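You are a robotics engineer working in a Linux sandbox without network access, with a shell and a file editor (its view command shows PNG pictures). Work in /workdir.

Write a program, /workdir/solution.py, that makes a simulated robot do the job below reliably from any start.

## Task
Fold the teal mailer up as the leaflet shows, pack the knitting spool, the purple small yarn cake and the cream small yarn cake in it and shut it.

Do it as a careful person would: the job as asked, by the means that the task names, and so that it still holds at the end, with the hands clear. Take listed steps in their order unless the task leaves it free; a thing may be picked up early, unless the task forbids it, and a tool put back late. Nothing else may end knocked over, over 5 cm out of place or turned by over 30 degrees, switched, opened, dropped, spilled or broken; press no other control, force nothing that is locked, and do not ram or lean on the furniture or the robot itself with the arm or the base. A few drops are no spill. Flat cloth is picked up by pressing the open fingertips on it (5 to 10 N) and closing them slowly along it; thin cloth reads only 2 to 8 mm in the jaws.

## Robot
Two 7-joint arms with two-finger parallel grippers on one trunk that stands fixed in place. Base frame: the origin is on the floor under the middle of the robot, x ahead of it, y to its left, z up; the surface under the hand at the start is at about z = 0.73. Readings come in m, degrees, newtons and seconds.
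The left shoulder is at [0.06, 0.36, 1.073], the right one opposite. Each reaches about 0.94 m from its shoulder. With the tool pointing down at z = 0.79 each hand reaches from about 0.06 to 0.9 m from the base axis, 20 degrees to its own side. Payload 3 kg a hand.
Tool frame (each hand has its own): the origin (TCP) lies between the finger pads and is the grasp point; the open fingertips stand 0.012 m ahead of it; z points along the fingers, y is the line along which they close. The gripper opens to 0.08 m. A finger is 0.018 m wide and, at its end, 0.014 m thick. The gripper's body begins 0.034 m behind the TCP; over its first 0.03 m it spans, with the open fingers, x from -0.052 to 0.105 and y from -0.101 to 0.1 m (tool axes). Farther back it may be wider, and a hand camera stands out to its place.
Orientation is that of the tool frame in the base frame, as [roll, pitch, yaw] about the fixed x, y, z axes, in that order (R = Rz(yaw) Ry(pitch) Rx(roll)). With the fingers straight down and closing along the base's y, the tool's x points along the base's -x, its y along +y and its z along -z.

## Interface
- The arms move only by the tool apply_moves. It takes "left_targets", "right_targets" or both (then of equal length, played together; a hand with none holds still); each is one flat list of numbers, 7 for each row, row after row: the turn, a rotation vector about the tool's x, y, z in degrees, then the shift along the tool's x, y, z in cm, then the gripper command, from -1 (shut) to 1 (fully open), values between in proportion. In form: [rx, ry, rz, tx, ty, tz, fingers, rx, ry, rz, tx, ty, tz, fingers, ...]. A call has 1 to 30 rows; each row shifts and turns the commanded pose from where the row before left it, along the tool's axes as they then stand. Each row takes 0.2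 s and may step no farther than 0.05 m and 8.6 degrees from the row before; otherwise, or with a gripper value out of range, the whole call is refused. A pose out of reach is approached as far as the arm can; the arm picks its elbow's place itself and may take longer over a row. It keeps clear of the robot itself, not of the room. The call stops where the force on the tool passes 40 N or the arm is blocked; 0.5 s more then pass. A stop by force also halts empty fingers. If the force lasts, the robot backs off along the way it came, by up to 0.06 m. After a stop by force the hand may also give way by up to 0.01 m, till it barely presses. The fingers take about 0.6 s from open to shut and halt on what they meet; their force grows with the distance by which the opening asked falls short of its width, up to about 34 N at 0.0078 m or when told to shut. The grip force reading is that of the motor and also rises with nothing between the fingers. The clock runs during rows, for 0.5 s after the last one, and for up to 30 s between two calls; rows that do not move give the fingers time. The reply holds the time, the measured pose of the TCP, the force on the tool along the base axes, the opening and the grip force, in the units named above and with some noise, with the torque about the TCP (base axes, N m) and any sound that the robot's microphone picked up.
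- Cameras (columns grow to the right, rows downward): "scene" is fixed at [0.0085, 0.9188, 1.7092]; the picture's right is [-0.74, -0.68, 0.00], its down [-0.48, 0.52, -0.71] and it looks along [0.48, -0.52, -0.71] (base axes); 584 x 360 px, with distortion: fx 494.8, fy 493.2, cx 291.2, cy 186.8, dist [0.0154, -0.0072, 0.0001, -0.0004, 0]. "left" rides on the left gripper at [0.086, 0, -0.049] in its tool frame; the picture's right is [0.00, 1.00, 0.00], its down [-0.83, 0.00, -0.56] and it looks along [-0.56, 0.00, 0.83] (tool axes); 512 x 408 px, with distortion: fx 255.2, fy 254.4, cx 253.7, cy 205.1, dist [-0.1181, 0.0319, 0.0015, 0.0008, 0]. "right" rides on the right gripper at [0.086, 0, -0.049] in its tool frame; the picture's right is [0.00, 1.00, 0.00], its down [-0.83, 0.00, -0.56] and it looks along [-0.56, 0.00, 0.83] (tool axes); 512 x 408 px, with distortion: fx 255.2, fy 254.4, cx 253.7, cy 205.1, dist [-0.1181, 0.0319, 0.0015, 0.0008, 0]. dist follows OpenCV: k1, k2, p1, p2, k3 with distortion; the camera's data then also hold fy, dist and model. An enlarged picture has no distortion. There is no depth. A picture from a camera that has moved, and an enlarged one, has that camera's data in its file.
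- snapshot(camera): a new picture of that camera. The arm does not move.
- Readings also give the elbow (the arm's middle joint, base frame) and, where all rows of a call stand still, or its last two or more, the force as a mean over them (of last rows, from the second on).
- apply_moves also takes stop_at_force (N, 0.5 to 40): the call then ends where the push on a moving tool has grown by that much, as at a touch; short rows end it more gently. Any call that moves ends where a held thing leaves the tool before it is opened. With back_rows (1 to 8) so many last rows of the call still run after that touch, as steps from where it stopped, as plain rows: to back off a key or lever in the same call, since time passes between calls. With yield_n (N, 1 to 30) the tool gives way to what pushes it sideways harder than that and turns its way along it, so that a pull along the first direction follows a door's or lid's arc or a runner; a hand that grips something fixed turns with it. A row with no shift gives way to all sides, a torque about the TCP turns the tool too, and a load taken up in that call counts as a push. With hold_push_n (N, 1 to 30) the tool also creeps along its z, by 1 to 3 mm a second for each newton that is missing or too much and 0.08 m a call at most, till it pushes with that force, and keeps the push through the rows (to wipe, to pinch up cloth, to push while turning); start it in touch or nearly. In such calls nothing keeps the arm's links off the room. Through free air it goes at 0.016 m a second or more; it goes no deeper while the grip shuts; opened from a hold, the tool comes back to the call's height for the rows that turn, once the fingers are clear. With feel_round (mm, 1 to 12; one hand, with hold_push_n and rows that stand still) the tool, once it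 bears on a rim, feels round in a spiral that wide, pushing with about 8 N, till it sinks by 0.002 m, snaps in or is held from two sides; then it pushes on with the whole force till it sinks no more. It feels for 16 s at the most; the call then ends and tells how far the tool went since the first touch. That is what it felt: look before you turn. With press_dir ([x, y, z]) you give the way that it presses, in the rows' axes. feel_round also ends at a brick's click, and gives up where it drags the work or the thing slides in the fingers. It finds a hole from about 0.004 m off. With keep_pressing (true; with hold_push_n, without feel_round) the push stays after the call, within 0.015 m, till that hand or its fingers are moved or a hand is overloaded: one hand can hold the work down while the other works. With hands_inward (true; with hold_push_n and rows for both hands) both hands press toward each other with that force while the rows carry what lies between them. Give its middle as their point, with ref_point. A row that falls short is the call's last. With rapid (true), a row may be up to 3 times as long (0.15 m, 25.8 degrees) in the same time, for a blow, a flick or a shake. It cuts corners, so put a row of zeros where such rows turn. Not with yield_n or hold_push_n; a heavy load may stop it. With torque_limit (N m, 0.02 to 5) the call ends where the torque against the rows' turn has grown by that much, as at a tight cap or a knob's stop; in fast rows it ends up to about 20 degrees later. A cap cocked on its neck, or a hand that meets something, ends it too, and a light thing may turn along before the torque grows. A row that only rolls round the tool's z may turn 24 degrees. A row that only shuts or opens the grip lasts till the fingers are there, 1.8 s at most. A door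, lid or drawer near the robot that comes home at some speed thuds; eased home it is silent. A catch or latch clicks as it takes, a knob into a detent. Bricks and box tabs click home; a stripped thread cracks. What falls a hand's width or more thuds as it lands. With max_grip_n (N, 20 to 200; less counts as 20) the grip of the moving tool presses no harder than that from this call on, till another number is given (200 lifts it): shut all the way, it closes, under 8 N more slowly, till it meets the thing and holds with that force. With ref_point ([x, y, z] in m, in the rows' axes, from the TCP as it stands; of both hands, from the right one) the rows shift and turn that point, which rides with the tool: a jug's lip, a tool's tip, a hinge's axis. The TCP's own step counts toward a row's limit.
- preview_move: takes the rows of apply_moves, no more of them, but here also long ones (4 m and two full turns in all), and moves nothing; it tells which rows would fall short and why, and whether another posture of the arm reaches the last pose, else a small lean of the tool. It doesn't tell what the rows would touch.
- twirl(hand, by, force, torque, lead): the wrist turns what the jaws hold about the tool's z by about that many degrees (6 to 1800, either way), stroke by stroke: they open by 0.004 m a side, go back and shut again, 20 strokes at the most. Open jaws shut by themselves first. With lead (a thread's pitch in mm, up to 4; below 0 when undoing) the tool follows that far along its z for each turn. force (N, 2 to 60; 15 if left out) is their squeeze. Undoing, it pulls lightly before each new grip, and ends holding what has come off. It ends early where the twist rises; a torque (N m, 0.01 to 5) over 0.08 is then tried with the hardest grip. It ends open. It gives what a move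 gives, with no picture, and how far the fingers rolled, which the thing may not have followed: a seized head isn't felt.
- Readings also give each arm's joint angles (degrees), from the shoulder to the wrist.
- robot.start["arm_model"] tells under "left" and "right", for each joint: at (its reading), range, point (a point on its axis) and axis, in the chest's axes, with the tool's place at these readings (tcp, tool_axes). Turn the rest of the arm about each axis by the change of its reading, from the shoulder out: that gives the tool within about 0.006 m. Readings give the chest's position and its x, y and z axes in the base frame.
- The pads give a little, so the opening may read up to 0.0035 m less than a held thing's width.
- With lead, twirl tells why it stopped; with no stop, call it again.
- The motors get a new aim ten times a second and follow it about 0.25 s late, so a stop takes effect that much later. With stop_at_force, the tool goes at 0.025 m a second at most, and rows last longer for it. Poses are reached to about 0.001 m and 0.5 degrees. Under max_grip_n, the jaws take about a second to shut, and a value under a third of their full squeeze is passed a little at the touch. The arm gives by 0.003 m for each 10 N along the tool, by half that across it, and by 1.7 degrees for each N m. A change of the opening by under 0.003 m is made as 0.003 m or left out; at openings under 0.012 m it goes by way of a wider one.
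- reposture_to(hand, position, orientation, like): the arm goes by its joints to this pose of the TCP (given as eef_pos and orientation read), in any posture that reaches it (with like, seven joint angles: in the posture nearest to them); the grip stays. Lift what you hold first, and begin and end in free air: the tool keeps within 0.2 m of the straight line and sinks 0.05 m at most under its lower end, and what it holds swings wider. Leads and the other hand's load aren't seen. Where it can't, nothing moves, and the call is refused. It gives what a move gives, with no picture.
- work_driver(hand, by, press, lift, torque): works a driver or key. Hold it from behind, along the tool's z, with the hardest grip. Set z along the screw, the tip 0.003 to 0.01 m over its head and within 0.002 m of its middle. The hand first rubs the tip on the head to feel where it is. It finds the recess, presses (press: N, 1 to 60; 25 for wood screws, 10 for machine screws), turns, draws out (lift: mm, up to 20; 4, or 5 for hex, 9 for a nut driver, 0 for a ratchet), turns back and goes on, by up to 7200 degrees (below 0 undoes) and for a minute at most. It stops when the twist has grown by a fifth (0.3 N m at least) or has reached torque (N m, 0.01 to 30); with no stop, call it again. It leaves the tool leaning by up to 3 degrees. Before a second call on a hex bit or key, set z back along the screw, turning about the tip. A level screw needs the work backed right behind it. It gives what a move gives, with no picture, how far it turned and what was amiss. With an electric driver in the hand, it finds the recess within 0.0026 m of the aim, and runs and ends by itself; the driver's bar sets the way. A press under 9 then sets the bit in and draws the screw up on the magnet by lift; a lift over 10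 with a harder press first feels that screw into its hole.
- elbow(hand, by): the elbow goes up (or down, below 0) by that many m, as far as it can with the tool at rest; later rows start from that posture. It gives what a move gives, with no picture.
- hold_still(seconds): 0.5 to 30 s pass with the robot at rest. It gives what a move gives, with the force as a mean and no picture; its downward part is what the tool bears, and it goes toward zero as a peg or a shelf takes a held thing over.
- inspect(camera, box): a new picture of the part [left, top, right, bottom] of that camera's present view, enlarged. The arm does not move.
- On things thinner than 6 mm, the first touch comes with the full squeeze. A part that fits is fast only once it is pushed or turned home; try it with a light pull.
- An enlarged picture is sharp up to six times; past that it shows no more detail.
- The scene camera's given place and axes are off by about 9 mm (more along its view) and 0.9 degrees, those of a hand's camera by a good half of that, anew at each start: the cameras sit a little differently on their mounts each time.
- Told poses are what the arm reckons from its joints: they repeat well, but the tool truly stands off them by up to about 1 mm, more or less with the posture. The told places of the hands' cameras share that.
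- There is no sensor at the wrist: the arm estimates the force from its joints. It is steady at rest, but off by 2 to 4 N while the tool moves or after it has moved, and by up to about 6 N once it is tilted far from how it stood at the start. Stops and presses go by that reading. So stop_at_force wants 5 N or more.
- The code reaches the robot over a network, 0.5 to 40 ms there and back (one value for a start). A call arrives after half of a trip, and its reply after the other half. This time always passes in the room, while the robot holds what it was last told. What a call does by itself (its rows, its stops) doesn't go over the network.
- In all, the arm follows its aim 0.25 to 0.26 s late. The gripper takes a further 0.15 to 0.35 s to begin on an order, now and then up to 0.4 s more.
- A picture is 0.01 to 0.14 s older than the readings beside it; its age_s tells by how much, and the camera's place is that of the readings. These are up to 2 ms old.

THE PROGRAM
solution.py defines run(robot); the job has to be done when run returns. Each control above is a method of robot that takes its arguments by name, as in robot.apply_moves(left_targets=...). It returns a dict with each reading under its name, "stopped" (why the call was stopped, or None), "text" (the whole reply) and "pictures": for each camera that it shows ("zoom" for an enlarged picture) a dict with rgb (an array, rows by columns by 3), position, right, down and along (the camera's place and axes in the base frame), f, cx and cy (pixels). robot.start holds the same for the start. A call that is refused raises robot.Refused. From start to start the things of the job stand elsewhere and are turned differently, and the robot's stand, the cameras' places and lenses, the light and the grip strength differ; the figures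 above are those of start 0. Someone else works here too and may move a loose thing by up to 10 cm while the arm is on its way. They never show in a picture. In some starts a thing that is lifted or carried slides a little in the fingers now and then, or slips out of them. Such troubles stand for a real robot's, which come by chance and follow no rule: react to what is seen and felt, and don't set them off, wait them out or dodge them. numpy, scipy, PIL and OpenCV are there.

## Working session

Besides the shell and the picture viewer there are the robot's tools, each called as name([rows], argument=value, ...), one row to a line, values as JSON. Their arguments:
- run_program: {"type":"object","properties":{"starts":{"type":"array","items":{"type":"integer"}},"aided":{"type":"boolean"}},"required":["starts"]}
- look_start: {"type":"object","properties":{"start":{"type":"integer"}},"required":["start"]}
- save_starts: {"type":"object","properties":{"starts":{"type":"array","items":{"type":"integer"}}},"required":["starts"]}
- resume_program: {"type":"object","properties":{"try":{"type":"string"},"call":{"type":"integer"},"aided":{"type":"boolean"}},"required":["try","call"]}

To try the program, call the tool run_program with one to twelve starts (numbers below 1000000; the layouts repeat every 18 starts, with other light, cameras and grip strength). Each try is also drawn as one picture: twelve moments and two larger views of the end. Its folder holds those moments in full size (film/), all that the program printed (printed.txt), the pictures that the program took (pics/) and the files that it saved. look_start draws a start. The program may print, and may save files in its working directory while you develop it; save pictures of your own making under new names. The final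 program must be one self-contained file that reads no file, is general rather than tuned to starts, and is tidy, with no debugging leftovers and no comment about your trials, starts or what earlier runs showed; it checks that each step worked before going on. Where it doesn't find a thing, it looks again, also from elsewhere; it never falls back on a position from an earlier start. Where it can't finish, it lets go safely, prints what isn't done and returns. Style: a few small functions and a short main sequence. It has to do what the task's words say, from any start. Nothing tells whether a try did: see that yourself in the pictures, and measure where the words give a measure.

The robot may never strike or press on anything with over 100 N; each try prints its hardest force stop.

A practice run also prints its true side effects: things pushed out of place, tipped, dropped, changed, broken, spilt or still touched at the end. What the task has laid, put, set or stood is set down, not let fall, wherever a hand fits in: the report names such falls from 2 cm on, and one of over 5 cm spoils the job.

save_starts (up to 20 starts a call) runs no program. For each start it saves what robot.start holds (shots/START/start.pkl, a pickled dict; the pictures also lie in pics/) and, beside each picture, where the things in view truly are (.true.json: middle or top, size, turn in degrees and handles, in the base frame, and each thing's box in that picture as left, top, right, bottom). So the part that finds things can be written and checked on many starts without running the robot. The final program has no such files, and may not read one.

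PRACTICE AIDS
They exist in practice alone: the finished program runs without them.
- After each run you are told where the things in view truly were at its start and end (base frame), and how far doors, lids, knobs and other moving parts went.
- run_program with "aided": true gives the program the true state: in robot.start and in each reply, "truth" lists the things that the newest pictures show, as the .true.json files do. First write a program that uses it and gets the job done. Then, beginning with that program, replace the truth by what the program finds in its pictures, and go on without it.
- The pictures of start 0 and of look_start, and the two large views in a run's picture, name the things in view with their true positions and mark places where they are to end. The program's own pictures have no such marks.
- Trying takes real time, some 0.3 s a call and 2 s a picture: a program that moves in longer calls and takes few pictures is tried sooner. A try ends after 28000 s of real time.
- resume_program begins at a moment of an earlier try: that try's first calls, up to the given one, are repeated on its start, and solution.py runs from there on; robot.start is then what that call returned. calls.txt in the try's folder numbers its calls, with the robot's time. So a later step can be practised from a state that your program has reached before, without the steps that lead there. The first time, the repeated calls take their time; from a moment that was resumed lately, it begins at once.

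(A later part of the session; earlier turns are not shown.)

```bash
cd /workdir && cat dev/src/c_ops.py
```

```text
# ---------------------------------------------------------------- looking

def viewpoint(target, heading, lean, distance):
    """The way point from which a hand's camera, on the side `heading`, looks at that x and y of the table."""
    R = attitude(heading, lean, heading + 180)
    return np.append(target[:2], TABLE) - R @ (distance * np.array([-0.56, 0, 0.83]) + [86, 0, -49]), R, 80


def station(box, hand, swing=0, distance=380):
    """A hand's place for looking at the mailer, high up on its own side."""
    heading = 100 + swing if hand == 'left' else 260 - swing
    return viewpoint(box.world([0, 35, 0]), heading, (350 - distance) / 10, distance)


def survey(rig):
    """Find the flat blank and the table's edge, and learn from the blank how the cameras sit on the hands."""
    for target in ((560, 180), (600, 60), (600, 300)):
        rig.mounts = {h: np.zeros(6) for h in HANDS}
        rig.move(left=viewpoint(target, 180, 15, 420), right=viewpoint((600, -250), 180, 15, 380))
        first = rig.view('left')
        box = locate([first], Mailer.fromkeys([*PANELS, *PLACE], 0.0))
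        x, y = np.clip(box.world([0, 50, 0])[:2], (500, 100), (620, 220))
        views = {h: [] for h in HANDS}
        for swing, lean, back, apart in ((0, 12, 0, 135), (160, 12, 60, 135), (80, -3, 0, 0)):
            rig.move(left=viewpoint((x - back, y + apart), 180 - swing, lean, 370),
                     right=viewpoint((x - back, y - apart), 180 + swing, lean, 370))
            for hand in HANDS:
                views[hand].append(rig.view(hand))
        box, match, mounts = refine(views['left'] + views['right'], box, PLACE, views.values())
        if match > 0.85:
            rig.mounts = dict(zip(HANDS, mounts))
            first.remount(rig.mounts['left'])
            return box, table_edge(first)
    raise Trouble('the flat mailer is not found')


def look(rig, box, *angles):
    """Bring the mailer's place and these angles up to date."""
    for swing, least in ((0, 0.7), (25, 0.7), (0, 0.6)):
        rig.go(**{h: station(box, h, swing) for h in HANDS})
        views = [rig.view(h) for h in HANDS]
        seen, match = fit(views, box, angles)
        if match >= least:
            box.update(seen)
            return views
    raise Trouble('the mailer is not seen in the shape that it should have')


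# ---------------------------------------------------------------- holding and sliding

def side_hand(s):
    return 'right' if s > 0 else 'left'


def hold_down(rig, box, hand, spot, R, tool=(0, 0, TIP), newtons=20.0, width=80):
    """Press the fingertips on a panel that lies flat; a leaning hand also shoves it the way that it points."""
    rig.move(**{hand: [box.at([*spot, z], R, width, tool) for z in (110, 16)]})
    rig.move(step=4, **{hand: box.at([*spot, 8], R, width, tool)})
    unloaded, rig.holder = rig.load(hand), hand
    rig.move(step=3, **{hand: box.at([*spot, -1], R, width, tool)})
    rig.press(hand, newtons, unloaded)
    p, R, _ = rig.aim[hand]
    rig.move(step=2, **{hand: (p + R[:, 2] * [9, 9, 0], R, width)})


def let_go(rig, height=90):
    """Take the hand that holds the mailer off it."""
    hand, rig.holder = rig.holder, None
    if hand:
        rig.lift(hand, 3.5, step=2, loose=2)
        if rig.aim[hand][2] < 40:
            rig.jaws(hand, 40)
        rig.lift(hand, 10, step=5, loose=2)
        rig.lift(hand, height)


def pinch(rig, hand, way, thickness):
    """Grip a standing wall, and press it onto the table."""
    rig.move(**{hand: way[0]})
    rig.move(step=15, **{hand: way[1:]})
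    rig.holder = hand
    rig.jaws(hand, 0)
    rig.lift(hand, -4, step=2)
    if abs(rig.width(hand) - thickness) > 1.6:
        raise Trouble('the wall is not between the fingers')


def hold_front(rig, box, s):
    R = attitude(90 - 90 * s, 30, 90 - 90 * s)
    pinch(rig, side_hand(s), [box.at([s * u, v, z], R, 50) for u, v, z in ((66, -90, 130), (56, -60, 75), (56, -56.5, 35))], 3)


def hold_side(rig, box, s):
    R = attitude(-90, 25, -90)
    pinch(rig, side_hand(s), [box.at([s * 90, v, z], R, 28) for v, z in ((-80, 135), (-45, 72), (-36, 46))], 9.5)


def slide(rig, box, goal, step):
    """Move the holding hand so that the mailer goes along to the goal's x, y and yaw."""
    p, R, w = rig.aim[rig.holder]
    spot, R = box.local(p), rot('z', -box['yaw']) @ R
    places = np.linspace([box[k] for k in PLACE], goal, int(abs(goal[2] - box['yaw']) / 5) + 2)
    rig.move(step=step, **{rig.holder: [box.changed(zip(PLACE, q)).at(spot, R, w, (0, 0, 0)) for q in places]})
    box.update(zip(PLACE, goal))


def bring(rig, box, place):
    """Slide the mailer to that x, y and yaw: while flat under the fingertips, which slip, and later by a wall."""
    gain = 1.0
    for _ in range(12):
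        now = np.array([box[k] for k in PLACE])
        if np.all(np.abs(place - now) < (11, 14, 5)):
            return
        way = (place - now) * (1, 1, gain)
        way[2] = np.clip(way[2], -110, 110)
        if box['front'] < 45:
            rig.move(right=station(box, 'right', 0, 450))
            hold_down(rig, box, 'left', (-30, 20), attitude(180), newtons=10)
            slide(rig, box, now + way, 12)
            box.update(zip(PLACE, place))
        else:
            rig.move(left=station(box.changed({'y': max(box['y'], place[1])}), 'left', 0, 450))
            (hold_side if box['outer', 1] > 80 else hold_front)(rig, box, 1)
            rig.lift('right', 3.5, step=2)
            slide(rig, box, now + way, 20)
            rig.lift('right', -3.5, step=2)
        let_go(rig)
        look(rig, box, 'front')
        if abs(way[2]) > 5:
            gain = 1 / np.clip((box['yaw'] - now[2]) / way[2], 0.25, 1)
    raise Trouble('the mailer does not slide into place')


# ---------------------------------------------------------------- front and back wall

class Flap:
    """A panel that lies flat and turns up about a crease, worked by the outer face of one finger."""

    def __init__(self, box, hand, hinge, out, length, camera, width):
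        self.box, self.hand, self.length, self.width = box, hand, length, width
        self.hinge, self.out, self.R = np.array([*hinge, SKIN]), np.append(cs(out), 0), attitude(camera)
        self.tool = (0, -np.sign(self.R[:, 1] @ self.out) * (width / 2 + FINGER), TIP)

    def at(self, ahead, up):
        return self.box.at(self.hinge + ahead * self.out + [0, 0, up], self.R, self.width, self.tool)

    def arc(self, angle, squeeze=0.0, below=0.0):
        """The finger against the panel's edge, its tip `below` that, pushed in by `squeeze`."""
        c, s = cs(angle)
        if angle > 90:
            return self.at((self.length - below) * c + SKIN * s - squeeze, (self.length - below) * s - SKIN * c)
        return self.at((self.length - squeeze) * c + SKIN * s, (self.length - squeeze) * s - SKIN * c - below)


def prise(rig, flap, angle, squeeze, curl=0.0):
    """Lift a flat panel by the friction of a finger on its edge, so that it stays a little open."""
    hand, length = flap.hand, flap.length
    rig.move(**{hand: [flap.at(length + 8, 110), flap.at(length + 8, 6)]})
    rig.move(step=3, **{hand: flap.at(length + 3, -2.3)})
    rig.move(step=1.5, **{hand: flap.at(length - squeeze, -2.3)})
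    steps = np.linspace(0, angle, int(np.radians(angle) * length / 5) + 2)[1:]
    rig.move(step=8, **{hand: [flap.arc(a, squeeze + curl * a / angle) for a in steps]})
    rig.move(step=8, **{hand: [flap.arc(angle - 8, -2), flap.arc(angle - 15, -10), flap.arc(angle / 3, -20)]})


def front_wall(rig, box):
    hold_down(rig, box, 'left', (-30, 35), attitude(-90, 40, 90), (-8, 0, TIP))
    flap, start = Flap(box, 'right', (38, -56.5), -90, 54.5, 0, 80), box['front']
    if start < 22:
        prise(rig, flap, 70, 5.5)
        start = 28
    else:
        rig.move(right=[flap.at(80, 110), flap.at(80, 30)])
    rig.move(right=flap.arc(start, -14, 9))
    rig.move(step=40, right=[flap.arc(a, 1.5, 9) for a in np.linspace(start, 150, 19)])
    rig.wait(6)
    rig.move(step=40, right=[flap.arc(a, -3, 9) for a in range(142, 60, -10)] + [flap.at(45, 45), flap.at(80, 150)])


def prise_lid(rig, box):
    """The lid is too long to raise the back wall from flat, so its own crease is opened first."""
    flap = Flap(box, 'left', (-10, 111.5), 90, 158.5, 180, 0)
    rig.move(left=flap.at(166, 150))
    hold_down(rig, box, 'right', (15, 82), attitude(60, 32, -120), (-8, 0, TIP), width=45)
    prise(rig, flap, 44, 5.5, 2.5)


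def hold_right_side(rig, box):
    hold_down(rig, box, 'right', (180, 0), attitude(0, 15, 0), (3, 0, TIP), newtons=25)


def raise_lid(rig, box):
    """Lift the tuck's edge on one pad, grip it, and swing lid and back wall up, so that a finger fits behind them."""
    def way(angle, reach, width):
        lean = np.interp(angle, [55, 125], [10, -30])
        return box.at([0, *([56.5, SKIN] + reach * cs(angle))], attitude(180, lean, 90), width, (0, width / 2, TIP - 16))
    hold_right_side(rig, box)
    edge = 55 * cs(box['back']) + 158.5 * cs(box['back'] + box['lid'])
    start, reach = bearing(edge), np.linalg.norm(edge)
    rig.move(left=[way(start + 25, reach + 45, 80), way(start + 2, reach + 14, 80)])
    rig.move(step=4, left=way(start, reach - 7, 80))
    rig.move(step=12, loose=2, left=[way(a, reach - 7, np.interp(a, [55, 75], [80, 0])) for a in np.linspace(start, 75, 16)])
    rig.jaws('left', 0)
    if not 1.5 < rig.width('left') < 4.5:
        raise Trouble('the tuck is not between the fingers')
    rig.move(step=20, left=[way(a, 208, 0) for a in range(80, 121, 5)])
    rig.wait(2)
    rig.move(step=25, left=[way(a, 208, 0) for a in range(115, 64, -5)])
    rig.move(step=15, loose=2, left=[way(65, 208, 0), way(60, 210, 60), way(55, 214, 80), way(58, 275, 80)])


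def back_wall(rig, box):
    """Bend the back wall over the base, and meanwhile the lid backward, which keeps it out of the way.

    The left fingertip bears on the lid's root and a little downward, so that the mailer does not slide."""
    def behind(v, z, lean):
        return box.at([15, v, z], attitude(90, lean, 90), 0, (-8, 0, TIP))

    def under(angle, reach=128):
        return box.at([20, *([13, 35] + reach * cs(angle))], attitude(-90, 40, -90), 0, (-7, 0, TIP))
    hold_right_side(rig, box)
    rig.move(left=[behind(*k) for k in ((265, 230, -5), (265, 95, -5), (235, 62, 8), (190, 52, 22), (140, 50, 30))])
    arc = [behind(*([56.5, SKIN] + reach * cs(angle)), 30) for angle, reach in np.linspace((52, 65), (146, 60), 13)]
    rig.move(step=12, left=arc)
    if rig.load('left') < 4:
        raise Trouble('the back wall is not under the fingers')
    let_go(rig, 80)
    rig.move(right=[box.at([170, -130, 110], attitude(-45, 10, -90), 0), under(168, 200), under(172)])
    rig.move(step=25, right=[under(a) for a in range(164, 103, -10)])
    rig.wait(2)
    rig.move(step=12, left=arc[:3:-1] + [behind(110, 58, 30), behind(190, 60, 20)])
    rig.move(right=box.at([150, -150, 200], attitude(-90), 80), left=behind(230, 240, -5))


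# ---------------------------------------------------------------- ears and side walls

def ears(rig, box, s):
    """Bend both ears of side s into the box, the back one with a finger's outer face."""
    def back(a, gap=0.0, z=30.0, r=38.0):
        heading, (u, v) = 90 - s * (90 + min(a, 90)), [90, 56.5] + r * cs(-a) + (SKIN + gap) * cs(90 - a)
        return box.at([s * u, v, z], attitude(heading, 30, heading), 80, (-7 * np.clip(a / 10 - 9, 0, 1), s * 54, TIP))

    def front(a, gap=0.0, z=28.0, r=38.0):
        u, v = [90, -56.5] + r * cs(a) + (SKIN + gap + np.abs(cs(a)) @ [8.6, 7]) * cs(a - 90)
        return box.at([s * u, v, z], attitude(-90), 80, (0, s * 47, TIP))
    hand = side_hand(s)
    hold_front(rig, box, -s)
    for name, way, entry in (('back ear', back, [back(0, 15, 150, 90), back(0, 15, 32, 70), back(0, 15)]),
                             ('front ear', front, [front(0, 20, 80), front(0, 20)])):
        if box[name, s] < 65:
            rig.move(**{hand: entry})
            rig.move(step=15, **{hand: [way(a) for a in np.linspace(0, 150, 15)]})
            rig.wait(2)
            rig.move(step=15, **{hand: [way(a) for a in range(140, 89, -10)] + [way(90, 25), way(90, 25, 75)]})


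def raise_side(rig, box, s):
    """The holder tips side s off the table, so that a finger gets under its edge and swings it up."""
    hand, holder = side_hand(s), rig.holder
    flap, held = Flap(box, hand, (s * 93.4, 0), 90 - 90 * s, 114.3, -90, 40), rig.aim[holder]
    tip, pivot = rot('z', box['yaw']) @ rot('y', -4 * s) @ rot('z', -box['yaw']), box.world([-s * 93.4, 0, 0])
    rig.move(**{hand: flap.at(130, 90), holder: (pivot + tip @ (held[0] - pivot) + [0, 0, 4], tip @ held[1], 0)})
    rig.move(**{hand: flap.at(124, 5)})
    rig.move(step=3, **{hand: [flap.at(118, 3), flap.at(110, 3)]})
    rig.move(step=2, turn=1, **{hand: flap.arc(10, 5, 17), holder: held})
    rig.move(step=15, **{hand: [flap.arc(a, np.interp(a, [10, 60], [5, 8]), 15) for a in range(15, 96, 5)]})


def roll_over(rig, box, s):
    """The inboard fingertip turns the inner wall down, while the other finger backs the outer wall."""
    def way(bend, reach, lean, backing):
        slope = 91 + bend
        clear = 0.3 + FINGER * max(0, cs(slope + lean)[1])
        u, z = [92.4, 56.2] + 6.7 * cs(91 + bend / 2) + reach * cs(slope) + clear * cs(slope - 90)
        width = 40 if bend <= 90 else (94.7 + backing - u) / cs(lean)[0]
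        return box.at([s * u, 0, z], attitude(-90, lean, 90 - 90 * s), width, (0, s * width / 2, TIP))
    keys = [(15, 38, 0, 0), (45, 34, 8, 0), (70, 28, 16, 0), (90, 24, 22, 8), (110, 24, 22, 2), (130, 31, 17, 0), (148, 42, 6, 0)]
    hand = side_hand(s)
    if box['outer', s] > 25:   # it has sprung back part way, or stands without its tabs being home
        keys = keys[4:] if box['outer', s] < 80 else keys[6:]
        wide = [box.at([s * u, 0, z], attitude(-90, 22, 90 - 90 * s), 80, (0, -s * 40, TIP)) for u, z in ((150, 130), (140, 36), (97, 41))]
        rig.move(**{hand: wide[0]})
        rig.move(step=8, loose=3, **{hand: wide[1:] + [way(*keys[0])]})
    for first, last in zip(keys, keys[1:]):
        rig.move(step=8, loose=3, **{hand: [way(*k) for k in np.linspace(first, last, 5)]})


def latch(rig, box, s, home):
    """Squeeze the doubled wall, then press its ridge with the palm, till `home` clicks have been heard.

    Shut jaws would lock the layers, so under the palm the inboard finger alone keeps the tabs over their slots."""
    def go(*way, step=3):
        rig.move(step=step, turn=2, loose=3, **{hand: [box.at([s * u, 0, z], attitude(-90), width) for u, z, width in way]})
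    hand = side_hand(s)
    go((83.5, 18, 22), step=2)
    for u in (105, 104, 106, 103, 107):
        go((88, 19.5, 14))
        unloaded = np.clip(rig.load(hand), -3, 3)
        rig.jaws(hand, 0, 8)
        go((90, 19, 13), (90, 19, 13), (u, 18, 26), (u, 18, 26), (u, 10, 26))
        rig.press(hand, 26, unloaded)
        go((u - 2, 17, 26))
        if rig.clicks >= home:
            break
    go((92, 20, 30))
    go((92, 100, 30), step=45)


def side_wall(rig, box, s, home):
    hold_front(rig, box, -s)
    if box['outer', s] < 25:
        raise_side(rig, box, s)
    roll_over(rig, box, s)
    latch(rig, box, s, home)
    box.update({'front': 89.5, 'back': 89, ('front ear', s): 89.5, ('back ear', s): 89.5, ('ridge', s): 90, ('inner', s): 90})


# ---------------------------------------------------------------- packing

class Thing:
    """What goes into the box: how it is found and held, where it is let go, and where it is then pushed."""

    def __init__(self, name, finder, width, hold, height, lean, spot, turn, end):
        self.name, self.finder, self.width, self.hold, self.height = name, finder, width, hold, height
        self.lean, self.spot, self.turn, self.end = lean, spot, turn, end

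    def find(self, view, low, high):
        """Its x and y and the way it points, if it shows between those two corners."""
        found = self.finder(view.above(low, np.int32(high - low), self.height + 5))
        return found and (low + found[0], found[1])


THINGS = (Thing('the knitting spool', find_spool, 34, 0, 16, 0, (38, 1), 0, 58),
          Thing('the purple yarn cake', find_purple, 54, 40, 26, 20, (-29, 23), 0, -48),
          Thing('the cream yarn cake', find_cream, 54, 40, 26, 20, (-5.5, -18), 12, -5.5))
SHOULDER = np.array([60, -360])


def seek(rig, thing, edge):
    """Find the thing on the table and look at it from close by; also gives where the other things are."""
    low, high = np.array([edge + 5, -470]), np.array([880, 40])
    for *target, turn in ((min(edge + 210, 690), -200, 0), (edge + 150, -340, 40), (edge + 150, -70, -40), (760, -220, 25)):
        rig.move(right=viewpoint(target, 180, 12, 370))
        view = rig.view('right')
        places = {t: t.find(view, low, high) for t in THINGS[THINGS.index(thing):]}
        found = places.pop(thing)
        for _ in range(3 if found else 0):
            rough = found[0]
            lean = np.interp(np.linalg.norm(rough - SHOULDER), (650, 910), (20, -15))
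            rig.move(right=viewpoint(rough, bearing(SHOULDER - rough) + turn, lean, 225 if rough[1] < -40 else 300))
            found = thing.find(rig.view('right'), np.maximum(rough - 140, low), np.minimum(rough + 140, high))
            if not found:
                break
            if np.linalg.norm(found[0] - rough) < 20:
                return *found, [p[0] for p in places.values() if p]
    raise Trouble(f'{thing.name} is not found')


def grasp_attitude(thing, middle, pointing, others):
    """An attitude within reach that keeps fingers and camera off the other things."""
    home, distance = bearing(SHOULDER - middle), np.linalg.norm(SHOULDER - middle)
    if pointing is not None:
        return attitude(home + (pointing - home + 90) % 180 - 90, np.clip((distance - 755) / 3.5, 0, 20), home)

    def room(heading):
        parts = [(middle + 42 * cs(heading + 90), 20), (middle - 42 * cs(heading + 90), 20), (middle + 120 * cs(heading), 35)]
        return min([28] + [np.linalg.norm(p - q) - size for p, size in parts for q in others])
    turns = (0, -25, 25, -50, 50, -75, 75) if distance > 520 else (75, -75, 100, -100, 50, -50)
    heading = max((home + turn for turn in turns), key=room)
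    return attitude(heading, thing.lean, heading)


def holding(rig, thing):
    return abs(rig.width('right') - (thing.hold or thing.width)) < 4 and rig.reply['right_grasp_force'] > 1.5


def set_down(rig, thing, way):
    """Lower the thing till it stands, and open the jaws."""
    p, R, _ = way
    try:
        rig.move(step=5, stop_at_force=10, right=(p, R, thing.hold))
    except Trouble:
        if rig.pose('right')[0][2] > p[2] + 14:
            raise
    rig.jaws('right', thing.width + 6)
    rig.lift('right', 62 - thing.height, step=20)


def pack(rig, box, thing, edge):
    """Take the thing, set it down in the box where the jaws have room, and push it on to its place."""
    rig.move(left=station(box, 'left', 0, 450))
    middle, pointing, others = seek(rig, thing, edge)
    R = grasp_attitude(thing, middle, pointing, others)
    grasp = np.append(middle, TABLE + thing.height) - TIP * R[:, 2]
    rig.move(right=[(grasp + [0, 0, z], R, thing.width + 16) for z in (90, 34)])
    rig.move(step=5, stop_at_force=10, right=(grasp, R, thing.width + 16))
    rig.jaws('right', thing.hold, 6)
    rig.lift('right', 75, step=25, loose=2)
    if not holding(rig, thing):
        raise Trouble(f'{thing.name} is not between the fingers')
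    heading = thing.turn - 90
    upright = attitude(heading, bearing((-R[2, 2], -R[2, 0])), heading)

    def way(u, z, width, v=thing.spot[1]):
        return box.at([u, v, z], upright, width)
    carried = [rig.aim['right']] + [way(u, 100, thing.hold, -15) for u in (220, thing.spot[0])] + [way(thing.spot[0], thing.height + 62, thing.hold)]
    rig.move(step=35, right=carried)
    try:
        set_down(rig, thing, way(thing.spot[0], thing.height - 1, 0))
    except Trouble:
        if holding(rig, thing):
            rig.move(step=35, right=carried[::-1])
            set_down(rig, thing, (grasp, R, 0))
        raise
    push = thing.end - thing.spot[0]
    if push:
        u, back = thing.spot[0] - np.sign(push) * (thing.width / 2 + FINGER), -8 * np.sign(push)
        rig.move(step=15, right=[way(u + back, 62, 0)] * 3 + [way(u + back, thing.height - 1, 0)])
        rig.move(step=5, right=[way(u + share * push, thing.height - 1, 0) for share in (1, 0.7)])
    rig.lift('right', 80)
    rig.move(right=way(120, 170, 80, -25))


def packed(box, thing, views):
    """Whether the thing shows at its place in the box."""
    goal = box.world([thing.end, thing.spot[1], 0])[:2]
    found = (thing.find(view, goal - 80, goal + 80) for view in views)
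    return any(f and np.linalg.norm(f[0] - goal) < 18 for f in found)


# ---------------------------------------------------------------- the lid

class LidFlap:
    """A wing (s = 1 or -1) or the tuck (s = 0) of the standing lid, and the hand that folds it."""

    def __init__(self, box, s):
        c, n = cs(box['back'] + box['lid'])
        along, self.normal, self.box, self.hand = np.array([0, c, n]), np.array([0, -n, c]), box, side_hand(s)
        if s:
            self.out, self.length, self.lead, self.angle = np.array([s, 0, 0]), 45.0, -7, box['wing', s]
            self.crease = [s * 81.9, 57, 56.3] + 72 * along
            c, n = cs(25)
            x, z = n * self.out - c * along, -c * self.out - n * along
        else:
            self.out, self.length, self.lead, self.angle = along, 48.8, 0, box['tuck']
            self.crease = [0, 57, 56.3] + 109.7 * along
            x, z = np.array([-1, 0, 0]), -along
        self.R = np.column_stack([x, np.cross(z, x), z])

    def point(self, out, ahead):
        return self.crease + out * self.out + ahead * self.normal

    def pinch(self, angle, reach, width, push=0.0):
        """The jaws on the flap's two faces, `reach` from its crease."""
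        spin = Rot.from_rotvec(np.cross(self.out, self.normal) * angle, degrees=True).as_matrix()
        return self.box.at(self.point(*(reach * cs(angle) - [push, 0])), spin @ self.R, width)

    def edge(self, angle, push):
        """The end of the front finger on the flap's edge, and past a right angle its corner on the flap."""
        width, front = self.length - 4, np.sign(self.R[:, 1] @ self.normal)
        out, ahead = self.length * cs(angle) - [0, 9] if angle < 90 else (self.length - 9) * cs(angle)
        return self.box.at(self.point(out + SKIN * cs(angle)[1] - push, ahead), self.R, width, (self.lead, front * width / 2, TIP))

    def squeeze(self, depth, width):
        """The jaws over both the lid and the folded flap."""
        return self.box.at(self.point(-depth, width / 2 - SKIN), self.R, width, (self.lead, 0, TIP))


def crease(rig, flap, push, depth, width):
    """Bend the flap a little in the jaws, push it round by its edge and squeeze it against the lid."""
    def go(way, **options):
        rig.move(loose=4, **{flap.hand: way}, **options)
    start = max(flap.angle, 21)
    go(flap.pinch(0, 110, 40))
    if flap.angle < 12:
        go(flap.pinch(0, 20, 40), step=15)
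        go([flap.pinch(0, 20, 0)] * 5)
        if abs(rig.width(flap.hand) - 3) > 1.6:
            raise Trouble('the flap is not between the fingers')
        go([flap.pinch(a, 20, 0, push) for a in range(0, 50, 7)])
        go([flap.pinch(a, 20, 0) for a in (42, 35, 28, 22)] + [flap.pinch(22, 20, 40)] * 4 + [flap.pinch(21, 65, 40)])
    go(flap.edge(start, -12), step=20)
    go([flap.edge(start, 0)] + [flap.edge(max(start, a), 1 + push) for a in range(21, 118, 6)], step=6)
    go([flap.squeeze(*k) for k in np.linspace((20, flap.length - 7), (depth, width), 6)] + [flap.squeeze(depth, width)] * 3)


def wing(rig, box, s):
    flap = LidFlap(box, s)
    rig.move(**{flap.hand: station(box, flap.hand, 0, 450)})
    hold_side(rig, box, -s)
    crease(rig, flap, 0, 30, 18)
    rig.wait(3)
    rig.move(step=15, loose=4, **{flap.hand: [flap.squeeze(30, 45)] * 3 + [flap.squeeze(depth, 55) for depth in (15, -15, -70)]})


def shut(rig, box):
    """Swing the lid down in the grip that creases the tuck, then steer the tuck in behind the front wall."""
    def on_lid(slope, reach, tilt, width, press=0.0):
        """The rear fingertip on the lid, which stands at `slope` from shut; the tool at `tilt` to the lid."""
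        v, z = [57, 56.3] + reach * cs(180 - slope) + (SKIN - press) * cs(90 - slope)
        return box.at([0, v, z], attitude(180, 90 - slope - tilt, -90), width, (0, max(width, 5.2) / 2, TIP))

    def steering(slope, reach, tuck):
        """The upright tool astride the lid's corner, its front finger holding the tuck at that angle."""
        c, n = cs(slope)
        return on_lid(slope, reach, 90 - slope, (109.7 - reach) * (c + n * np.tan(np.radians(slope + 90 - tuck))) + SKIN * (1 + n))
    slope, away = 180 - box['back'] - box['lid'], station(box, 'right', 0, 450)
    if slope > 65:
        rig.move(left=station(box, 'left', 0, 450))
        hold_side(rig, box, 1)
        crease(rig, LidFlap(box, 0), 1, 38, 16)
        rig.jaws('left', 0, 6)
        if not 4.3 < rig.width('left') < 10:
            raise Trouble('the tuck is not folded over')
        let_go(rig, 15)
        rig.move(right=[box.at([190, -70, 130], attitude(-90, 25, -90), 40), away])
        rig.move(step=15, turn=6, left=[on_lid(a, 72, 0, 0) for a in np.linspace(slope, 36, 13)])
        opening = [(72, 0, 14)] * 3 + [(72, 15, 22), (70, 30, 34), (66, 45, 44), (62, 54, 52)]
        rig.move(step=6, turn=5, loose=4, left=[on_lid(36, *k) for k in opening])
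    else:   # the lid has sprung back part way
        rig.move(right=away, left=on_lid(slope, 62, 90 - slope, 80, press=-90))
        rig.move(step=8, loose=4, left=[on_lid(a, 62, 90 - a, 80) for a in (slope + 10, 36)] + [on_lid(36, 62, 54, 52)] * 3)
    rig.move(step=4, loose=4, left=[steering(*k) for k in ((33, 60, 112), (28, 58, 113), (23, 58, 111), (19, 58, 104), (15, 58, 95))])
    rig.move(step=2, loose=4, left=[on_lid(a, 58, 90 - a, 62) for a in (10, 5, 0)])
    rig.move(step=1, loose=4, left=on_lid(0, 58, 90, 62, press=4))
    rig.wait(3)
    rig.move(step=2, loose=4, left=[on_lid(a, 58, 90 - a, 70) for a in (0, 6)])
    rig.move(step=4, loose=4, left=[on_lid(a, 58, 90 - a, 80) for a in (12, 20, 30, 40)])
    rig.lift('left', 70)


# ---------------------------------------------------------------- the job

def back_off(rig):
    """Open both hands and draw them back from whatever they touch, the holding hand last."""
    for hand in sorted(HANDS, key=lambda h: h == rig.holder):
        p, R, width = rig.aim[hand]
        with suppress(Trouble):
            if hand == rig.holder:
                let_go(rig)
            elif p[2] < TABLE + 230:
                rig.jaws(hand, min(max(width, rig.width(hand)) + 20, 80))
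                rig.move(step=15, loose=3, **{hand: (p - 60 * R[:, 2], R, rig.aim[hand][2])})


def attempt(rig, box, place, action, expected, check=None):
    """Act and look, till the angles in `expected`, given as name: (value, tolerance), are seen."""
    why = 'it did not stay as it should'
    for _ in range(5):
        try:
            if place:
                bring(rig, box, place)
            action()
            box.update({name: value for name, (value, _) in expected.items()})
            let_go(rig)
        except Trouble as trouble:
            why = trouble
            back_off(rig)
        views = look(rig, box, *expected)
        if all(abs(box[name] - value) < most for name, (value, most) in expected.items()) and (not check or check(views)):
            return
    raise Trouble(why)


def steps(rig, box, edge):
    """The job's steps: a name, the place where both hands reach the work, the action, and what is to be seen then."""
    def both(part, *angle):
        return {(part, s): angle for s in (1, -1)}
    place = (min(edge + 110, 595), 178, -50)
    yield 'the front wall', place, lambda: front_wall(rig, box), {'front': (83, 14), **both('front ear', -6, 25)}
    yield "the lid's crease", place, lambda: prise_lid(rig, box), {'lid': (14, 8)}
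    yield 'raising the lid', place, lambda: raise_lid(rig, box), {'back': (40, 16), 'lid': (28, 16)}
    yield 'the back wall', place, lambda: back_wall(rig, box), {'back': (82, 12), 'lid': (-13, 11), 'front': (80, 20), **both('back ear', -6, 25)}
    place = (min(edge + 150, 602), 260, -90)
    for s in (-1, 1):
        yield f'the {side_hand(s)} ears', place, lambda: ears(rig, box, s), {(ear, s): (90, 25) for ear in ('front ear', 'back ear')}
    for s in (1, -1):
        home = rig.clicks + 2
        yield f'the {side_hand(s)} wall', place, lambda: side_wall(rig, box, s, home), {('outer', s): (89.6, 8)}, lambda _: rig.clicks >= home
    place = (place[0], 170, -78)
    for thing in THINGS:
        yield f'packing {thing.name}', place, lambda: pack(rig, box, thing, edge), {}, lambda views: packed(box, thing, views)
    for s in (1, -1):
        yield f'the {side_hand(s)} wing', place, lambda: wing(rig, box, s), {('wing', s): (92, 20)}
    yield 'shutting the lid', None, lambda: shut(rig, box), {'lid': (91, 40), 'tuck': (96, 130)}, lambda _: box['lid'] > 85


def run(robot):
    rig, name = Rig(robot), 'finding the mailer'
    try:
        box, edge = survey(rig)
        for name, *step in steps(rig, box, edge):
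            attempt(rig, box, *step)
        print('The mailer is folded, packed and shut.')
    except Trouble as why:
        print(f'Not done, from this step on: {name} ({why}).')
        back_off(rig)
```

```bash
cd /workdir && cp -r dev/src dev/src_067 && cat dev/ed.py && cat dev/mk.py && cat dev/tap.py && ls runs | tail -20
```

```text
def sub(p,pairs):
    p=f'/workdir/dev/src/{p}.py' if '/' not in p else p
    s=open(p).read()
    for a,b in pairs:
        if isinstance(a,tuple):
            i=s.index(a[0]); j=s.index(a[1],i); s=s[:i]+b+s[j:]
        else:
            assert s.count(a)==1,(a,s.count(a)); s=s.replace(a,b)
    open(p,'w').write(s)
"""mk.py [final] | [run_folder step_name] [until=name]"""
import sys,pickle,os,py_compile
os.chdir('/workdir'); a=sys.argv[1:]
src=''.join(open(f'dev/src/{f}.py').read() for f in('a_core','b_see','c_ops'))
if a!=['final']:
    until=[x[6:] for x in a if x.startswith('until=')]; a=[x for x in a if not x.startswith('until=')]; res=None
    if a:
        st=[s for s in pickle.load(open(f'runs/{a[0]}/rec.pkl','rb'))['states'] if a[1] in s['name']][0]; st['name']=st['name'].replace("the lid's wings",'the right wing'); res=pickle.dumps(st).hex(); print('resume',a[0],'call',st['call'],st['name'])
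    src+=open('dev/tap.py').read()+f'RESUME = {res!r}\nUNTIL = {(until or [None])[0]!r}\n'
    if os.path.exists('dev/extra.py'): src+=open('dev/extra.py').read()
open('solution.py','w').write(src); py_compile.compile('solution.py',doraise=True)


# ======== development wrapper
import pickle, time
np.set_printoptions(precision=1, suppress=True, linewidth=200)
REC = dict(pics=[], looks=[], states=[], calls=[]); DEV = dict(calls=0, step='survey', T={}, items=[])
TN = {'front': 'front wall', 'back': 'back wall', 'lid': 'lid', 'tuck': 'tuck flap'}
for _s in (1, -1):
    for _k, _n in (('front ear', 'front ear'), ('back ear', 'back ear'), ('outer', 'outer wall'), ('ridge', 'wall top'), ('inner', 'inner wall'), ('wing', 'lid wing')):
        TN[_k, _s] = side_hand(_s) + ' ' + _n
_print = print; LOG = []
def print(*a, **k):
    LOG.append(' '.join(map(str, a)))
    if 'DONE' in LOG[-1]: _print(LOG[-1][:200])
def short(k): return k if isinstance(k, str) else 'LR'[k[1] > 0] + ''.join(w[0] for w in k[0].split())
class Tap:
    def __init__(s, r): s.r, s.start, s.Refused = r, r.start, r.Refused
    def __getattr__(s, k):
        f = getattr(s.r, k)
        def call(**a):
            r = f(**a); DEV['calls'] += 1; DEV['clock'] = r.get('clock', DEV.get('clock'))
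            if k == 'snapshot':
                t = r.get('truth') or []; t = t['things'] if isinstance(t, dict) else t
                REC['pics'].append(dict(hand=a['camera'], step=DEV['step'], pic=r['pictures'][a['camera']], truth=t, call=DEV['calls']))
                DEV['T'].update({e['name']: e for e in t})
                DEV['items'] += [e for e in t if 'cake' in e['name'] or 'spool' in e['name']]
            else:
                DEV['T'] = {}; DEV['items'] = []
                for line in r['text'].split('\n'):
                    if line.startswith('heard') or 'out of reach' in line: print('    ~', DEV['calls'], line[:150])
                if r.get('stopped'): print('    !', DEV['calls'], r['stopped'][:110])
            return r
        return call
def true_box(T):
    m = T.get('teal mailer')
    if not m: return None
    b = Mailer(x=1000 * m['centre'][0], y=1000 * m['centre'][1], yaw=m['yaw'])
    for s in (1, -1):
        ax = T.get('teal mailer ' + TN['outer', s], {}).get('axis')
        if ax and abs(np.hypot(*ax[:2]) - 1) < 0.01:
            d = (bearing(ax) + 90 * s - b['yaw'] + 180) % 360 - 180
            if abs(d) < 0.8: b['yaw'] += d; break
    b.update({k: T['teal mailer ' + n]['now'] for k, n in TN.items() if 'teal mailer ' + n in T})
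    return b
def tell(tag, box, angles=()):
    t = true_box(DEV['T']); out = f"  {tag} c{DEV['calls']} t{DEV.get('clock') or 0:.0f} q{DEV['q']:.2f} at {box['x']:.0f},{box['y']:.0f},{box['yaw']:.1f}"
    if t:
        out += f" err {t.local(box.world([0, 0, 0]))[:2]} {(box['yaw'] - t['yaw'] + 180) % 360 - 180:.1f} "
        out += ' '.join(f"{short(k)}={box[k]:.0f}/{t.get(k, np.nan):.0f}" for k in PANELS if k in angles or (k != 'base' and abs(t.get(k, box[k]) - box[k]) > 6))
        inside = {tuple(t.local(1000 * np.array(e['centre'])).round().astype(int).tolist()) + (round(e['yaw'] - t['yaw']) % 180 if 'spool' in e['name'] else 'c', e['tilt']) for e in DEV['items']}
        out += ''.join(f' {i}' for i in inside if abs(i[0]) < 100 and abs(i[1]) < 70)
    else: out += ' ' + ' '.join(f'{short(k)}={box[k]:.0f}' for k in angles)
    print(out)
_refine, _look, _seek, _survey, _holding, _packed = refine, look, seek, survey, holding, packed
def refine(*a, **k):
    r = _refine(*a, **k); DEV['q'] = r[1]
    if r[1] < 0.7: print(f'    low match {r[1]:.2f}')
    return r
def look(rig, box, *angles):
    n = len(REC['pics']); REC['looks'].append(dict(before=dict(box), angles=angles, first=n, step=DEV['step'], mounts=rig.mounts))
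    v = _look(rig, box, *angles); REC['looks'][-1].update(after=dict(box), last=len(REC['pics'])); tell('look', box, angles); return v
def survey(rig):
    box, edge = _survey(rig); tell(f'survey edge {edge}', box); print('   mounts', *rig.mounts.values()); return box, edge
def seek(rig, thing, edge):
    r = _seek(rig, thing, edge)
    if DEV['items']:
        e = min(DEV['items'], key=lambda e: np.linalg.norm(1000 * np.array(e['centre'][:2]) - r[0]))
        print('  seek', r[0], 'err', r[0] - 1000 * np.array(e['centre'][:2]), r[1] and round((r[1] - e['yaw'] + 90) % 360 - 90), 'z', e['centre'][2], 'tilt', e['tilt'])
    else: print('  seek', r[0], r[1])
    return r
def holding(rig, thing):
    print(f"  holding {rig.width('right'):.1f} {rig.reply['right_grasp_force']}"); return _holding(rig, thing)
def packed(box, thing, views):
    goal = box.world([thing.end, thing.spot[1], 0])[:2]
    print('  packed?', *[f and box.local(np.append(f[0], 0))[:2] for f in (thing.find(v, goal - 80, goal + 80) for v in views)])
    return _packed(box, thing, views)
_back_off = back_off
def back_off(rig):
    import sys
    print('    back off:', str(sys.exc_info()[1])[:90]); _back_off(rig)
_move = Rig.move
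def move(rig, *a, **k):
    import sys
    f = sys._getframe(1)
    while f.f_code.co_name in ('lift', 'jaws', 'move', 'go'): f = f.f_back
    try: return _move(rig, *a, **k)
    finally:
        REC['calls'].append(dict(call=DEV['calls'], t=DEV.get('clock'), by=f.f_code.co_name, hands=[h for h in HANDS if h in k], box=dict(DEV.get('box') or {}), aim=dict(rig.aim),
                                 reply={k: v for k, v in rig.reply.items() if k.startswith(HANDS)}))
Rig.move = move
def run(robot):
    rig, name = Rig(Tap(robot)), 'survey'
    try:
        if RESUME:
            st = pickle.loads(bytes.fromhex(RESUME)); box, edge = Mailer(st['box']), st['edge']; rig.mounts = st['mounts']; DEV['calls'] = st['call']
        else: box, edge = survey(rig)
        skip = bool(RESUME); DEV['box'] = box
        for name, *step in steps(rig, box, edge):
            if skip:
                if name != st['name']: continue
                skip, rig.holder, rig.aim = False, st['holder'], st['aim']
            DEV['step'] = name; print(name)
            REC['states'].append(dict(name=name, box=dict(box), edge=edge, mounts=rig.mounts, holder=rig.holder, aim=dict(rig.aim), call=DEV['calls']))
            attempt(rig, box, *step)
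            if name == UNTIL: return
        print('DONE')
    except Trouble as why:
        print(f'NOT DONE: {name} ({why})'); back_off(rig)
    finally:
        pickle.dump(REC, open('rec.pkl', 'wb')); open('log.txt', 'w').write('\n'.join(LOG) + '\n')
056_start0
057_start0
058_start19
058_start20
058_start25
058_start28
059_start19
060_start20
061_start21
061_start24
061_start25
061_start31
061_start33
061_start35
062_start24
063_start24
064_start24
065_start24
066_start24
067_start24
```

```bash
cd /workdir && cat dev/over.py dev/log.py dev/calls.py dev/near.py
```

```text
"""over.py run look_index [true] : overlay of the model on a recorded look -> v/over.png"""
import sys,pickle,glob,time
src=''.join(open(f'/workdir/dev/src/{f}.py').read() for f in('a_core','b_see','c_ops'))+open('/workdir/dev/tap.py').read()
exec(src)
R=pickle.load(open(glob.glob(f'/workdir/runs/{sys.argv[1]}*/rec.pkl')[0],'rb')); L=R['looks'][int(sys.argv[2])]
P=R['pics'][L['first']:L['first']+2]
if len(P)>1 and (P[1]['call']-P[0]['call']>1): P=P[:1]
views=[View(p['pic'],L['mounts'][p['hand']]) for p in P]; DEV['T']={e['name']:e for p in P for e in p['truth']}
box=Mailer(L.get('after') or L['before'])
if len(sys.argv)>3: box.update(true_box(DEV['T'])); box,q,_=refine(views,box,PLACE); print('true match',q)
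out=[]
for v in views:
    im=np.uint8(255*(np.clip(v.rgb,0,255)/255)**0.6)[...,::-1].copy(); im=cv2.resize(im,None,fx=1.5,fy=1.5)
    fr=box.frames(); rows,edge,off=v.rim(fr,2); at=v.pixels(spots(fr,rows))
    for p,o in zip(at,off): cv2.circle(im,tuple(np.int32((p+.5)*1.5)),1,(0,255,0) if abs(o)<1.5 else (0,0,255),-1)
    out.append(im)
cv2.imwrite('/workdir/v/over.png',np.hstack(out))
"""log.py run_glob [from step] [to step]: compact log"""
import sys,glob,re
for f in sorted(glob.glob(f'/workdir/runs/{sys.argv[1]}*/log.txt')):
    t=open(f).read(); print('=====',f.split('/')[-2])
    if len(sys.argv)>2 and sys.argv[2]:
        if sys.argv[2] not in t: continue
        t=t[t.index(sys.argv[2]):]
    if len(sys.argv)>3 and sys.argv[3] in t: t=t[:t.index(sys.argv[3])]
    t=re.sub(r'; the commanded.*|\(the readings.*|; the comm.*','',t); t=t.replace('the held thing left the tool','LEFT').replace('stopped in row','row').replace('the force on the tool passed its limit at','F').replace(' out of reach, approached as far as the arm can','')
    t=re.sub(r' +',' ',t); t=t.replace('[ ','[').replace('\n low match',' lm').replace('\n !',' !').replace('\n ~',' ~').replace('\n packed?',' P').replace('\n holding',' H').replace('\n mounts',' M')
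    t=re.sub(r' [RL]r=\d+/\d+','',t)
    print(t.strip())
import sys,pickle
for f in('a_core',): exec(open(f'/workdir/dev/src/{f}.py').read())
np.set_printoptions(precision=1, suppress=True, linewidth=200)
import glob
R=pickle.load(open(glob.glob(f'/workdir/runs/{sys.argv[1]}*/rec.pkl')[0],'rb')); a,b=int(sys.argv[2]),int(sys.argv[3]); both=len(sys.argv)>4 and sys.argv[4]
for c in R['calls']:
    if a<=c['call']<=b and c['box']:
        B=Mailer(c['box']); M=rot('z',B['yaw']); r=c['reply']; out=f"{c['call']} {c['by'][:9]}"
        for h in (HANDS if both=='b' else c['hands']):
            p=1000*np.array(r[h+'_eef_pos']); Q=rot('xyz',r[h+'_orientation'])
            out+=f" |{h[0]} tip{B.local(p+TIP*Q[:,2])} e{(p-c['aim'][h][0])@M} F{np.array(r[h+'_ft_force'])@M} w{1000*r[h+'_gripper_width']:.1f}"
            if both=='j': out+=f" {np.round(r[h+'_joint angles']).astype(int)}"
        print(re.sub(r'\[ +','[',re.sub(' +',' ',out)))
"""near.py run_glob: smallest distance between the two arms' centre lines, by step"""
import sys,pickle,glob
src=open('/workdir/dev/kin.py').read(); exec(src[:src.index("g=lambda")])
st=pickle.load(open('/workdir/shots/0/start.pkl','rb')); A={h:Arm(st['arm_model'][h]) for h in HANDS}
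def line(h,q):
    x,Q,P,_=A[h].fk(np.array(q)); pts=[P[3],P[4]*0+P[5],P[6],x-100*Q[:,2]]
    return np.vstack([np.linspace(a,b,12) for a,b in zip(pts,pts[1:])])
if __name__=='__main__':
  for f in sorted(glob.glob(f'/workdir/runs/{sys.argv[1]}*/rec.pkl')):
    R=pickle.load(open(f,'rb')); S=R['states']; best={}
    for c in R['calls']:
        L,Rr=(line(h,c['reply'][h+'_joint angles']) for h in HANDS); D=np.linalg.norm(L[:,None]-Rr[None],axis=2); i,j=np.unravel_index(D.argmin(),D.shape)
        name=([s['name'] for s in S if s['call']<c['call']] or ['survey'])[-1].replace('the ','')[:14]
        best[name]=min(best.get(name,(999,)),(round(D.min()),c['call'],c['by'],round(i/12,1),round(j/12,1)))
    print(f.split('/')[-2],'; '.join(f'{k} {v[0]} c{v[1]} {v[2]} {v[3]}/{v[4]}' for k,v in best.items() if v[0]<190))
```

```bash
cd /workdir && python dev/log.py 061_start35 && python dev/over.py 061_start35 15 && python dev/calls.py 061_start24 42 50 j && python dev/calls.py 061_start33 46 52 b
```

```text
===== 061_start35
survey edge 482 c11 t12 q0.99 at 610,222,-81.2 err [-1.4 1.6] -0.3  M [5. 4.5 2. -0.6 -0.5 0.6] [0. 0. -7.1 -0.6 -0.7 0.3]
the front wall
 look c26 t29 q1.00 at 593,192,-71.9 err [-1.6 1.5] -0.0 front=-1/0
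 look c41 t47 q0.98 at 574,173,-59.8 err [-1.3 2.1] -0.5 front=-2/0
 look c56 t66 q0.98 at 576,172,-51.8 err [-1. 2.1] -0.3 front=-1/0
 look c71 t83 q0.98 at 584,175,-49.7 err [-0.7 1.5] -0.2 front=-1/0
 look c94 t127 q0.97 at 585,177,-47.9 err [-0.9 1.2] -0.0 front=84/83 Rfe=-6/-6 Lfe=-5/nan
the lid's crease
 look c117 t162 q0.95 at 590,179,-47.3 err [-0.8 1.5] -0.2 lid=14/14
raising the lid
 look c142 t201 q0.90 at 589,180,-47.3 err [-0.7 1.6] -0.2 back=35/35 lid=33/31
the back wall
 look c165 t242 q0.84 at 572,165,-48.2 err [0.4 1.3] -0.3 front=79/78 back=81/82 lid=-3/-5 Rbe=-0/-2 Lbe=0/-2
the left ears
 look c182 t263 q0.85 at 604,260,-90.0 err [-0.9 1.6] 0.0 front=84/nan
 look c203 t305 q0.92 at 605,259,-90.1 err [-0.7 1.3] -0.1 Lfe=89/84 Lbe=77/79
the right ears
 look c224 t344 q0.91 at 607,260,-90.1 err [-1. 0.8] -0.1 Rfe=94/84 Rbe=89/81
the right wall ~ 298 heard: click, click
 look c311 t475 q0.92 at 608,261,-90.0 err [-1.9 1.3] -0.0 Ro=90/90
the left wall ~ 330 heard: click, click
 look c347 t528 q0.83 at 610,260,-90.2 err [-0.8 0.7] -0.2 Lo=90/90
packing the knitting spool lm 0.67 lm 0.66
 look c369 t555 q0.88 at 603,170,-78.0 err [-0.8 2.2] -0.0 front=90/nan
 seek [606.2 -186.7] err [3.2 -0.7] 2 z 0.751 tilt 0 H 33.4 33.7
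 look c391 t590 q0.74 at 603,171,-78.9 err [-1.4 2.3] -1.0 (57, -1, 20, 86, 0) P [58.8 -5.6] [51.1 -0.3]
packing the purple yarn cake
 seek [673 -144] err [0. -1.] None z 0.753 tilt 0 H 40.9 4.5 lm 0.67 lm 0.67
 look c418 t629 q0.83 at 603,170,-77.8 err [-0.5 2.2] 0.1 (-47, 28, 22, 'c', 0) (57, -1, 20, 86, 0) P [-46.6 24.7] [-43.7 24.1]
packing the cream yarn cake
 seek [717 -68] err [-6. 2.] None z 0.753 tilt 0 H 41.0 3.6 lm 0.66 lm 0.65
 look c443 t661 q0.86 at 603,170,-77.8 err [-0.1 2.1] 0.1 (-46, 27, 22, 'c', 0) (59, -1, 20, 86, 0) (-6, -11, 22, 'c', 0) P [-8.6 -13.2] [-9.1 -11.1]
the right wing
 look c467 t705 q0.70 at 604,172,-78.1 err [-2.4 2.1] -0.7 Rw=90/88 (-47, 27, 22, 'c', 0) (58, -1, 20, 86, 0) (-7, -11, 22, 'c', 0)
the left wing
 look c491 t748 q0.72 at 603,172,-78.5 err [-1.1 1.2] -0.0 Ri=90/96 Lw=90/87 (-46, 28, 22, 'c', 0) (58, -1, 20, 85, 0) (-6, -10, 22, 'c', 0)
shutting the lid
 look c524 t816 q0.78 at 598,174,-79.3 err [-0.6 -0.5] -0.8 lid=59/55 tuck=106/103 Ri=90/98 (-49, 27, 22, 'c', 0) (61, 2, 20, 87, 0) (-7, -12, 22, 'c', 0)
 look c538 t844 q0.78 at 601,174,-79.6 err [-1.1 1.9] -0.6 lid=125/nan tuck=96/nan Ri=90/98 (63, 2, 20, 87, 0) (-6, -12, 22, 'c', 0) (-49, 27, 22, 'c', 0)
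DONE
42 bring |r tip[186.4 -78.8 278. ] e[0.4 -0.8 -0.5] F[0.2 -1.7 0.8] w80.0 [9 -5 27 134 13 44 -53]
43 hold_down |l tip[-29.9 19.6 15.7] e[0.1 -0.4 -0.3] F[-1.8 2. 2.3] w80.0 [64 32 -34 140 54 21 -86]
44 hold_down |l tip[-30. 19.9 8.3] e[0. -0.1 0.3] F[-1.2 2.2 3.2] w80.0 [62 33 -32 139 55 21 -87]
45 hold_down |l tip[-29.9 19.4 2.4] e[0.2 -0.6 3.4] F[-1.4 0.8 11.8] w80.0 [61 34 -31 138 56 20 -88]
46 press |l tip[-29.9 19.4 2.4] e[0.2 -0.6 4. ] F[-2. 0.7 14.7] w80.0 [61 34 -31 138 56 20 -88]
47 hold_down |l tip[-29.9 19.4 2.4] e[0.2 -0.6 4. ] F[-1.6 0.8 14.4] w80.0 [61 34 -31 138 56 20 -88]
48 slide |l tip[-35.5 -1.7 2.6] e[0. 0. 0.] F[-0.2 1.6 0.4] w80.0 [74 37 -40 140 67 25 -20]
49 let_go |l tip[-35.6 -1.9 5.9] e[-0.1 -0.3 -0.2] F[-0. 1.6 -0.7] w80.0 [74 36 -40 141 67 25 -20]
50 let_go |l tip[-35.2 -1.7 15.9] e[0.3 -0. -0.2] F[0. 1.5 -1.1] w80.0 [76 35 -42 142 64 25 -18]
46 press |l tip[-29.7 29. 7.7] e[0.3 0.2 6.1] F[-4.6 -6.3 18.9] w80.1 |r tip[90.2 -64.4 247.4] e[0.3 -0.4 0.4] F[-2. -0.2 0.1] w80.1
47 hold_down |l tip[-29.3 27.9 8. ] e[0.7 4.7 6.4] F[-1. 4.2 16.3] w80.1 |r tip[90.3 -64.2 247.3] e[0.3 -0.2 0.3] F[-2.1 -0.1 0.2] w80.1
48 prise |l tip[-29.1 27.2 7.9] e[0.9 4.1 6.3] F[-0.7 1.7 16.9] w79.9 |r tip[38.1 -173.3 7.5] e[0.2 -0.3 0.2] F[-1.3 -0.3 0.6] w80.1
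49 prise |l tip[-29.1 27.2 7.9] e[0.9 4.1 6.3] F[-0.8 2.5 16. ] w79.9 |r tip[37.9 -168. -0.1] e[-0. -0.1 0.9] F[1. -2.1 3.3] w79.9
50 prise |l tip[-29.5 27.6 8.2] e[0. 0. 0.] F[0.5 -2.2 -0.2] w80.1 |r tip[38.6 -165. 0. ] e[0. 0. 0.] F[-3. -0.4 -0.7] w80.1
51 back_off |l tip[-29.4 27.5 8.2] e[0.1 -0.1 0. ] F[0.2 -2. 0.2] w80.1 |r tip[38.5 -165.2 0.1] e[-0.2 -0.2 0.1] F[-3.1 -0.4 -0.7] w80.1
52 back_off |l tip[-29.3 27.5 8.3] e[0.2 -0.1 0.1] F[0.7 -2.4 -0.4] w80.1 |r tip[38.8 -165.2 59.1] e[-0. -0.3 -0.9] F[-1.8 -0.8 -1.2] w80.1
```

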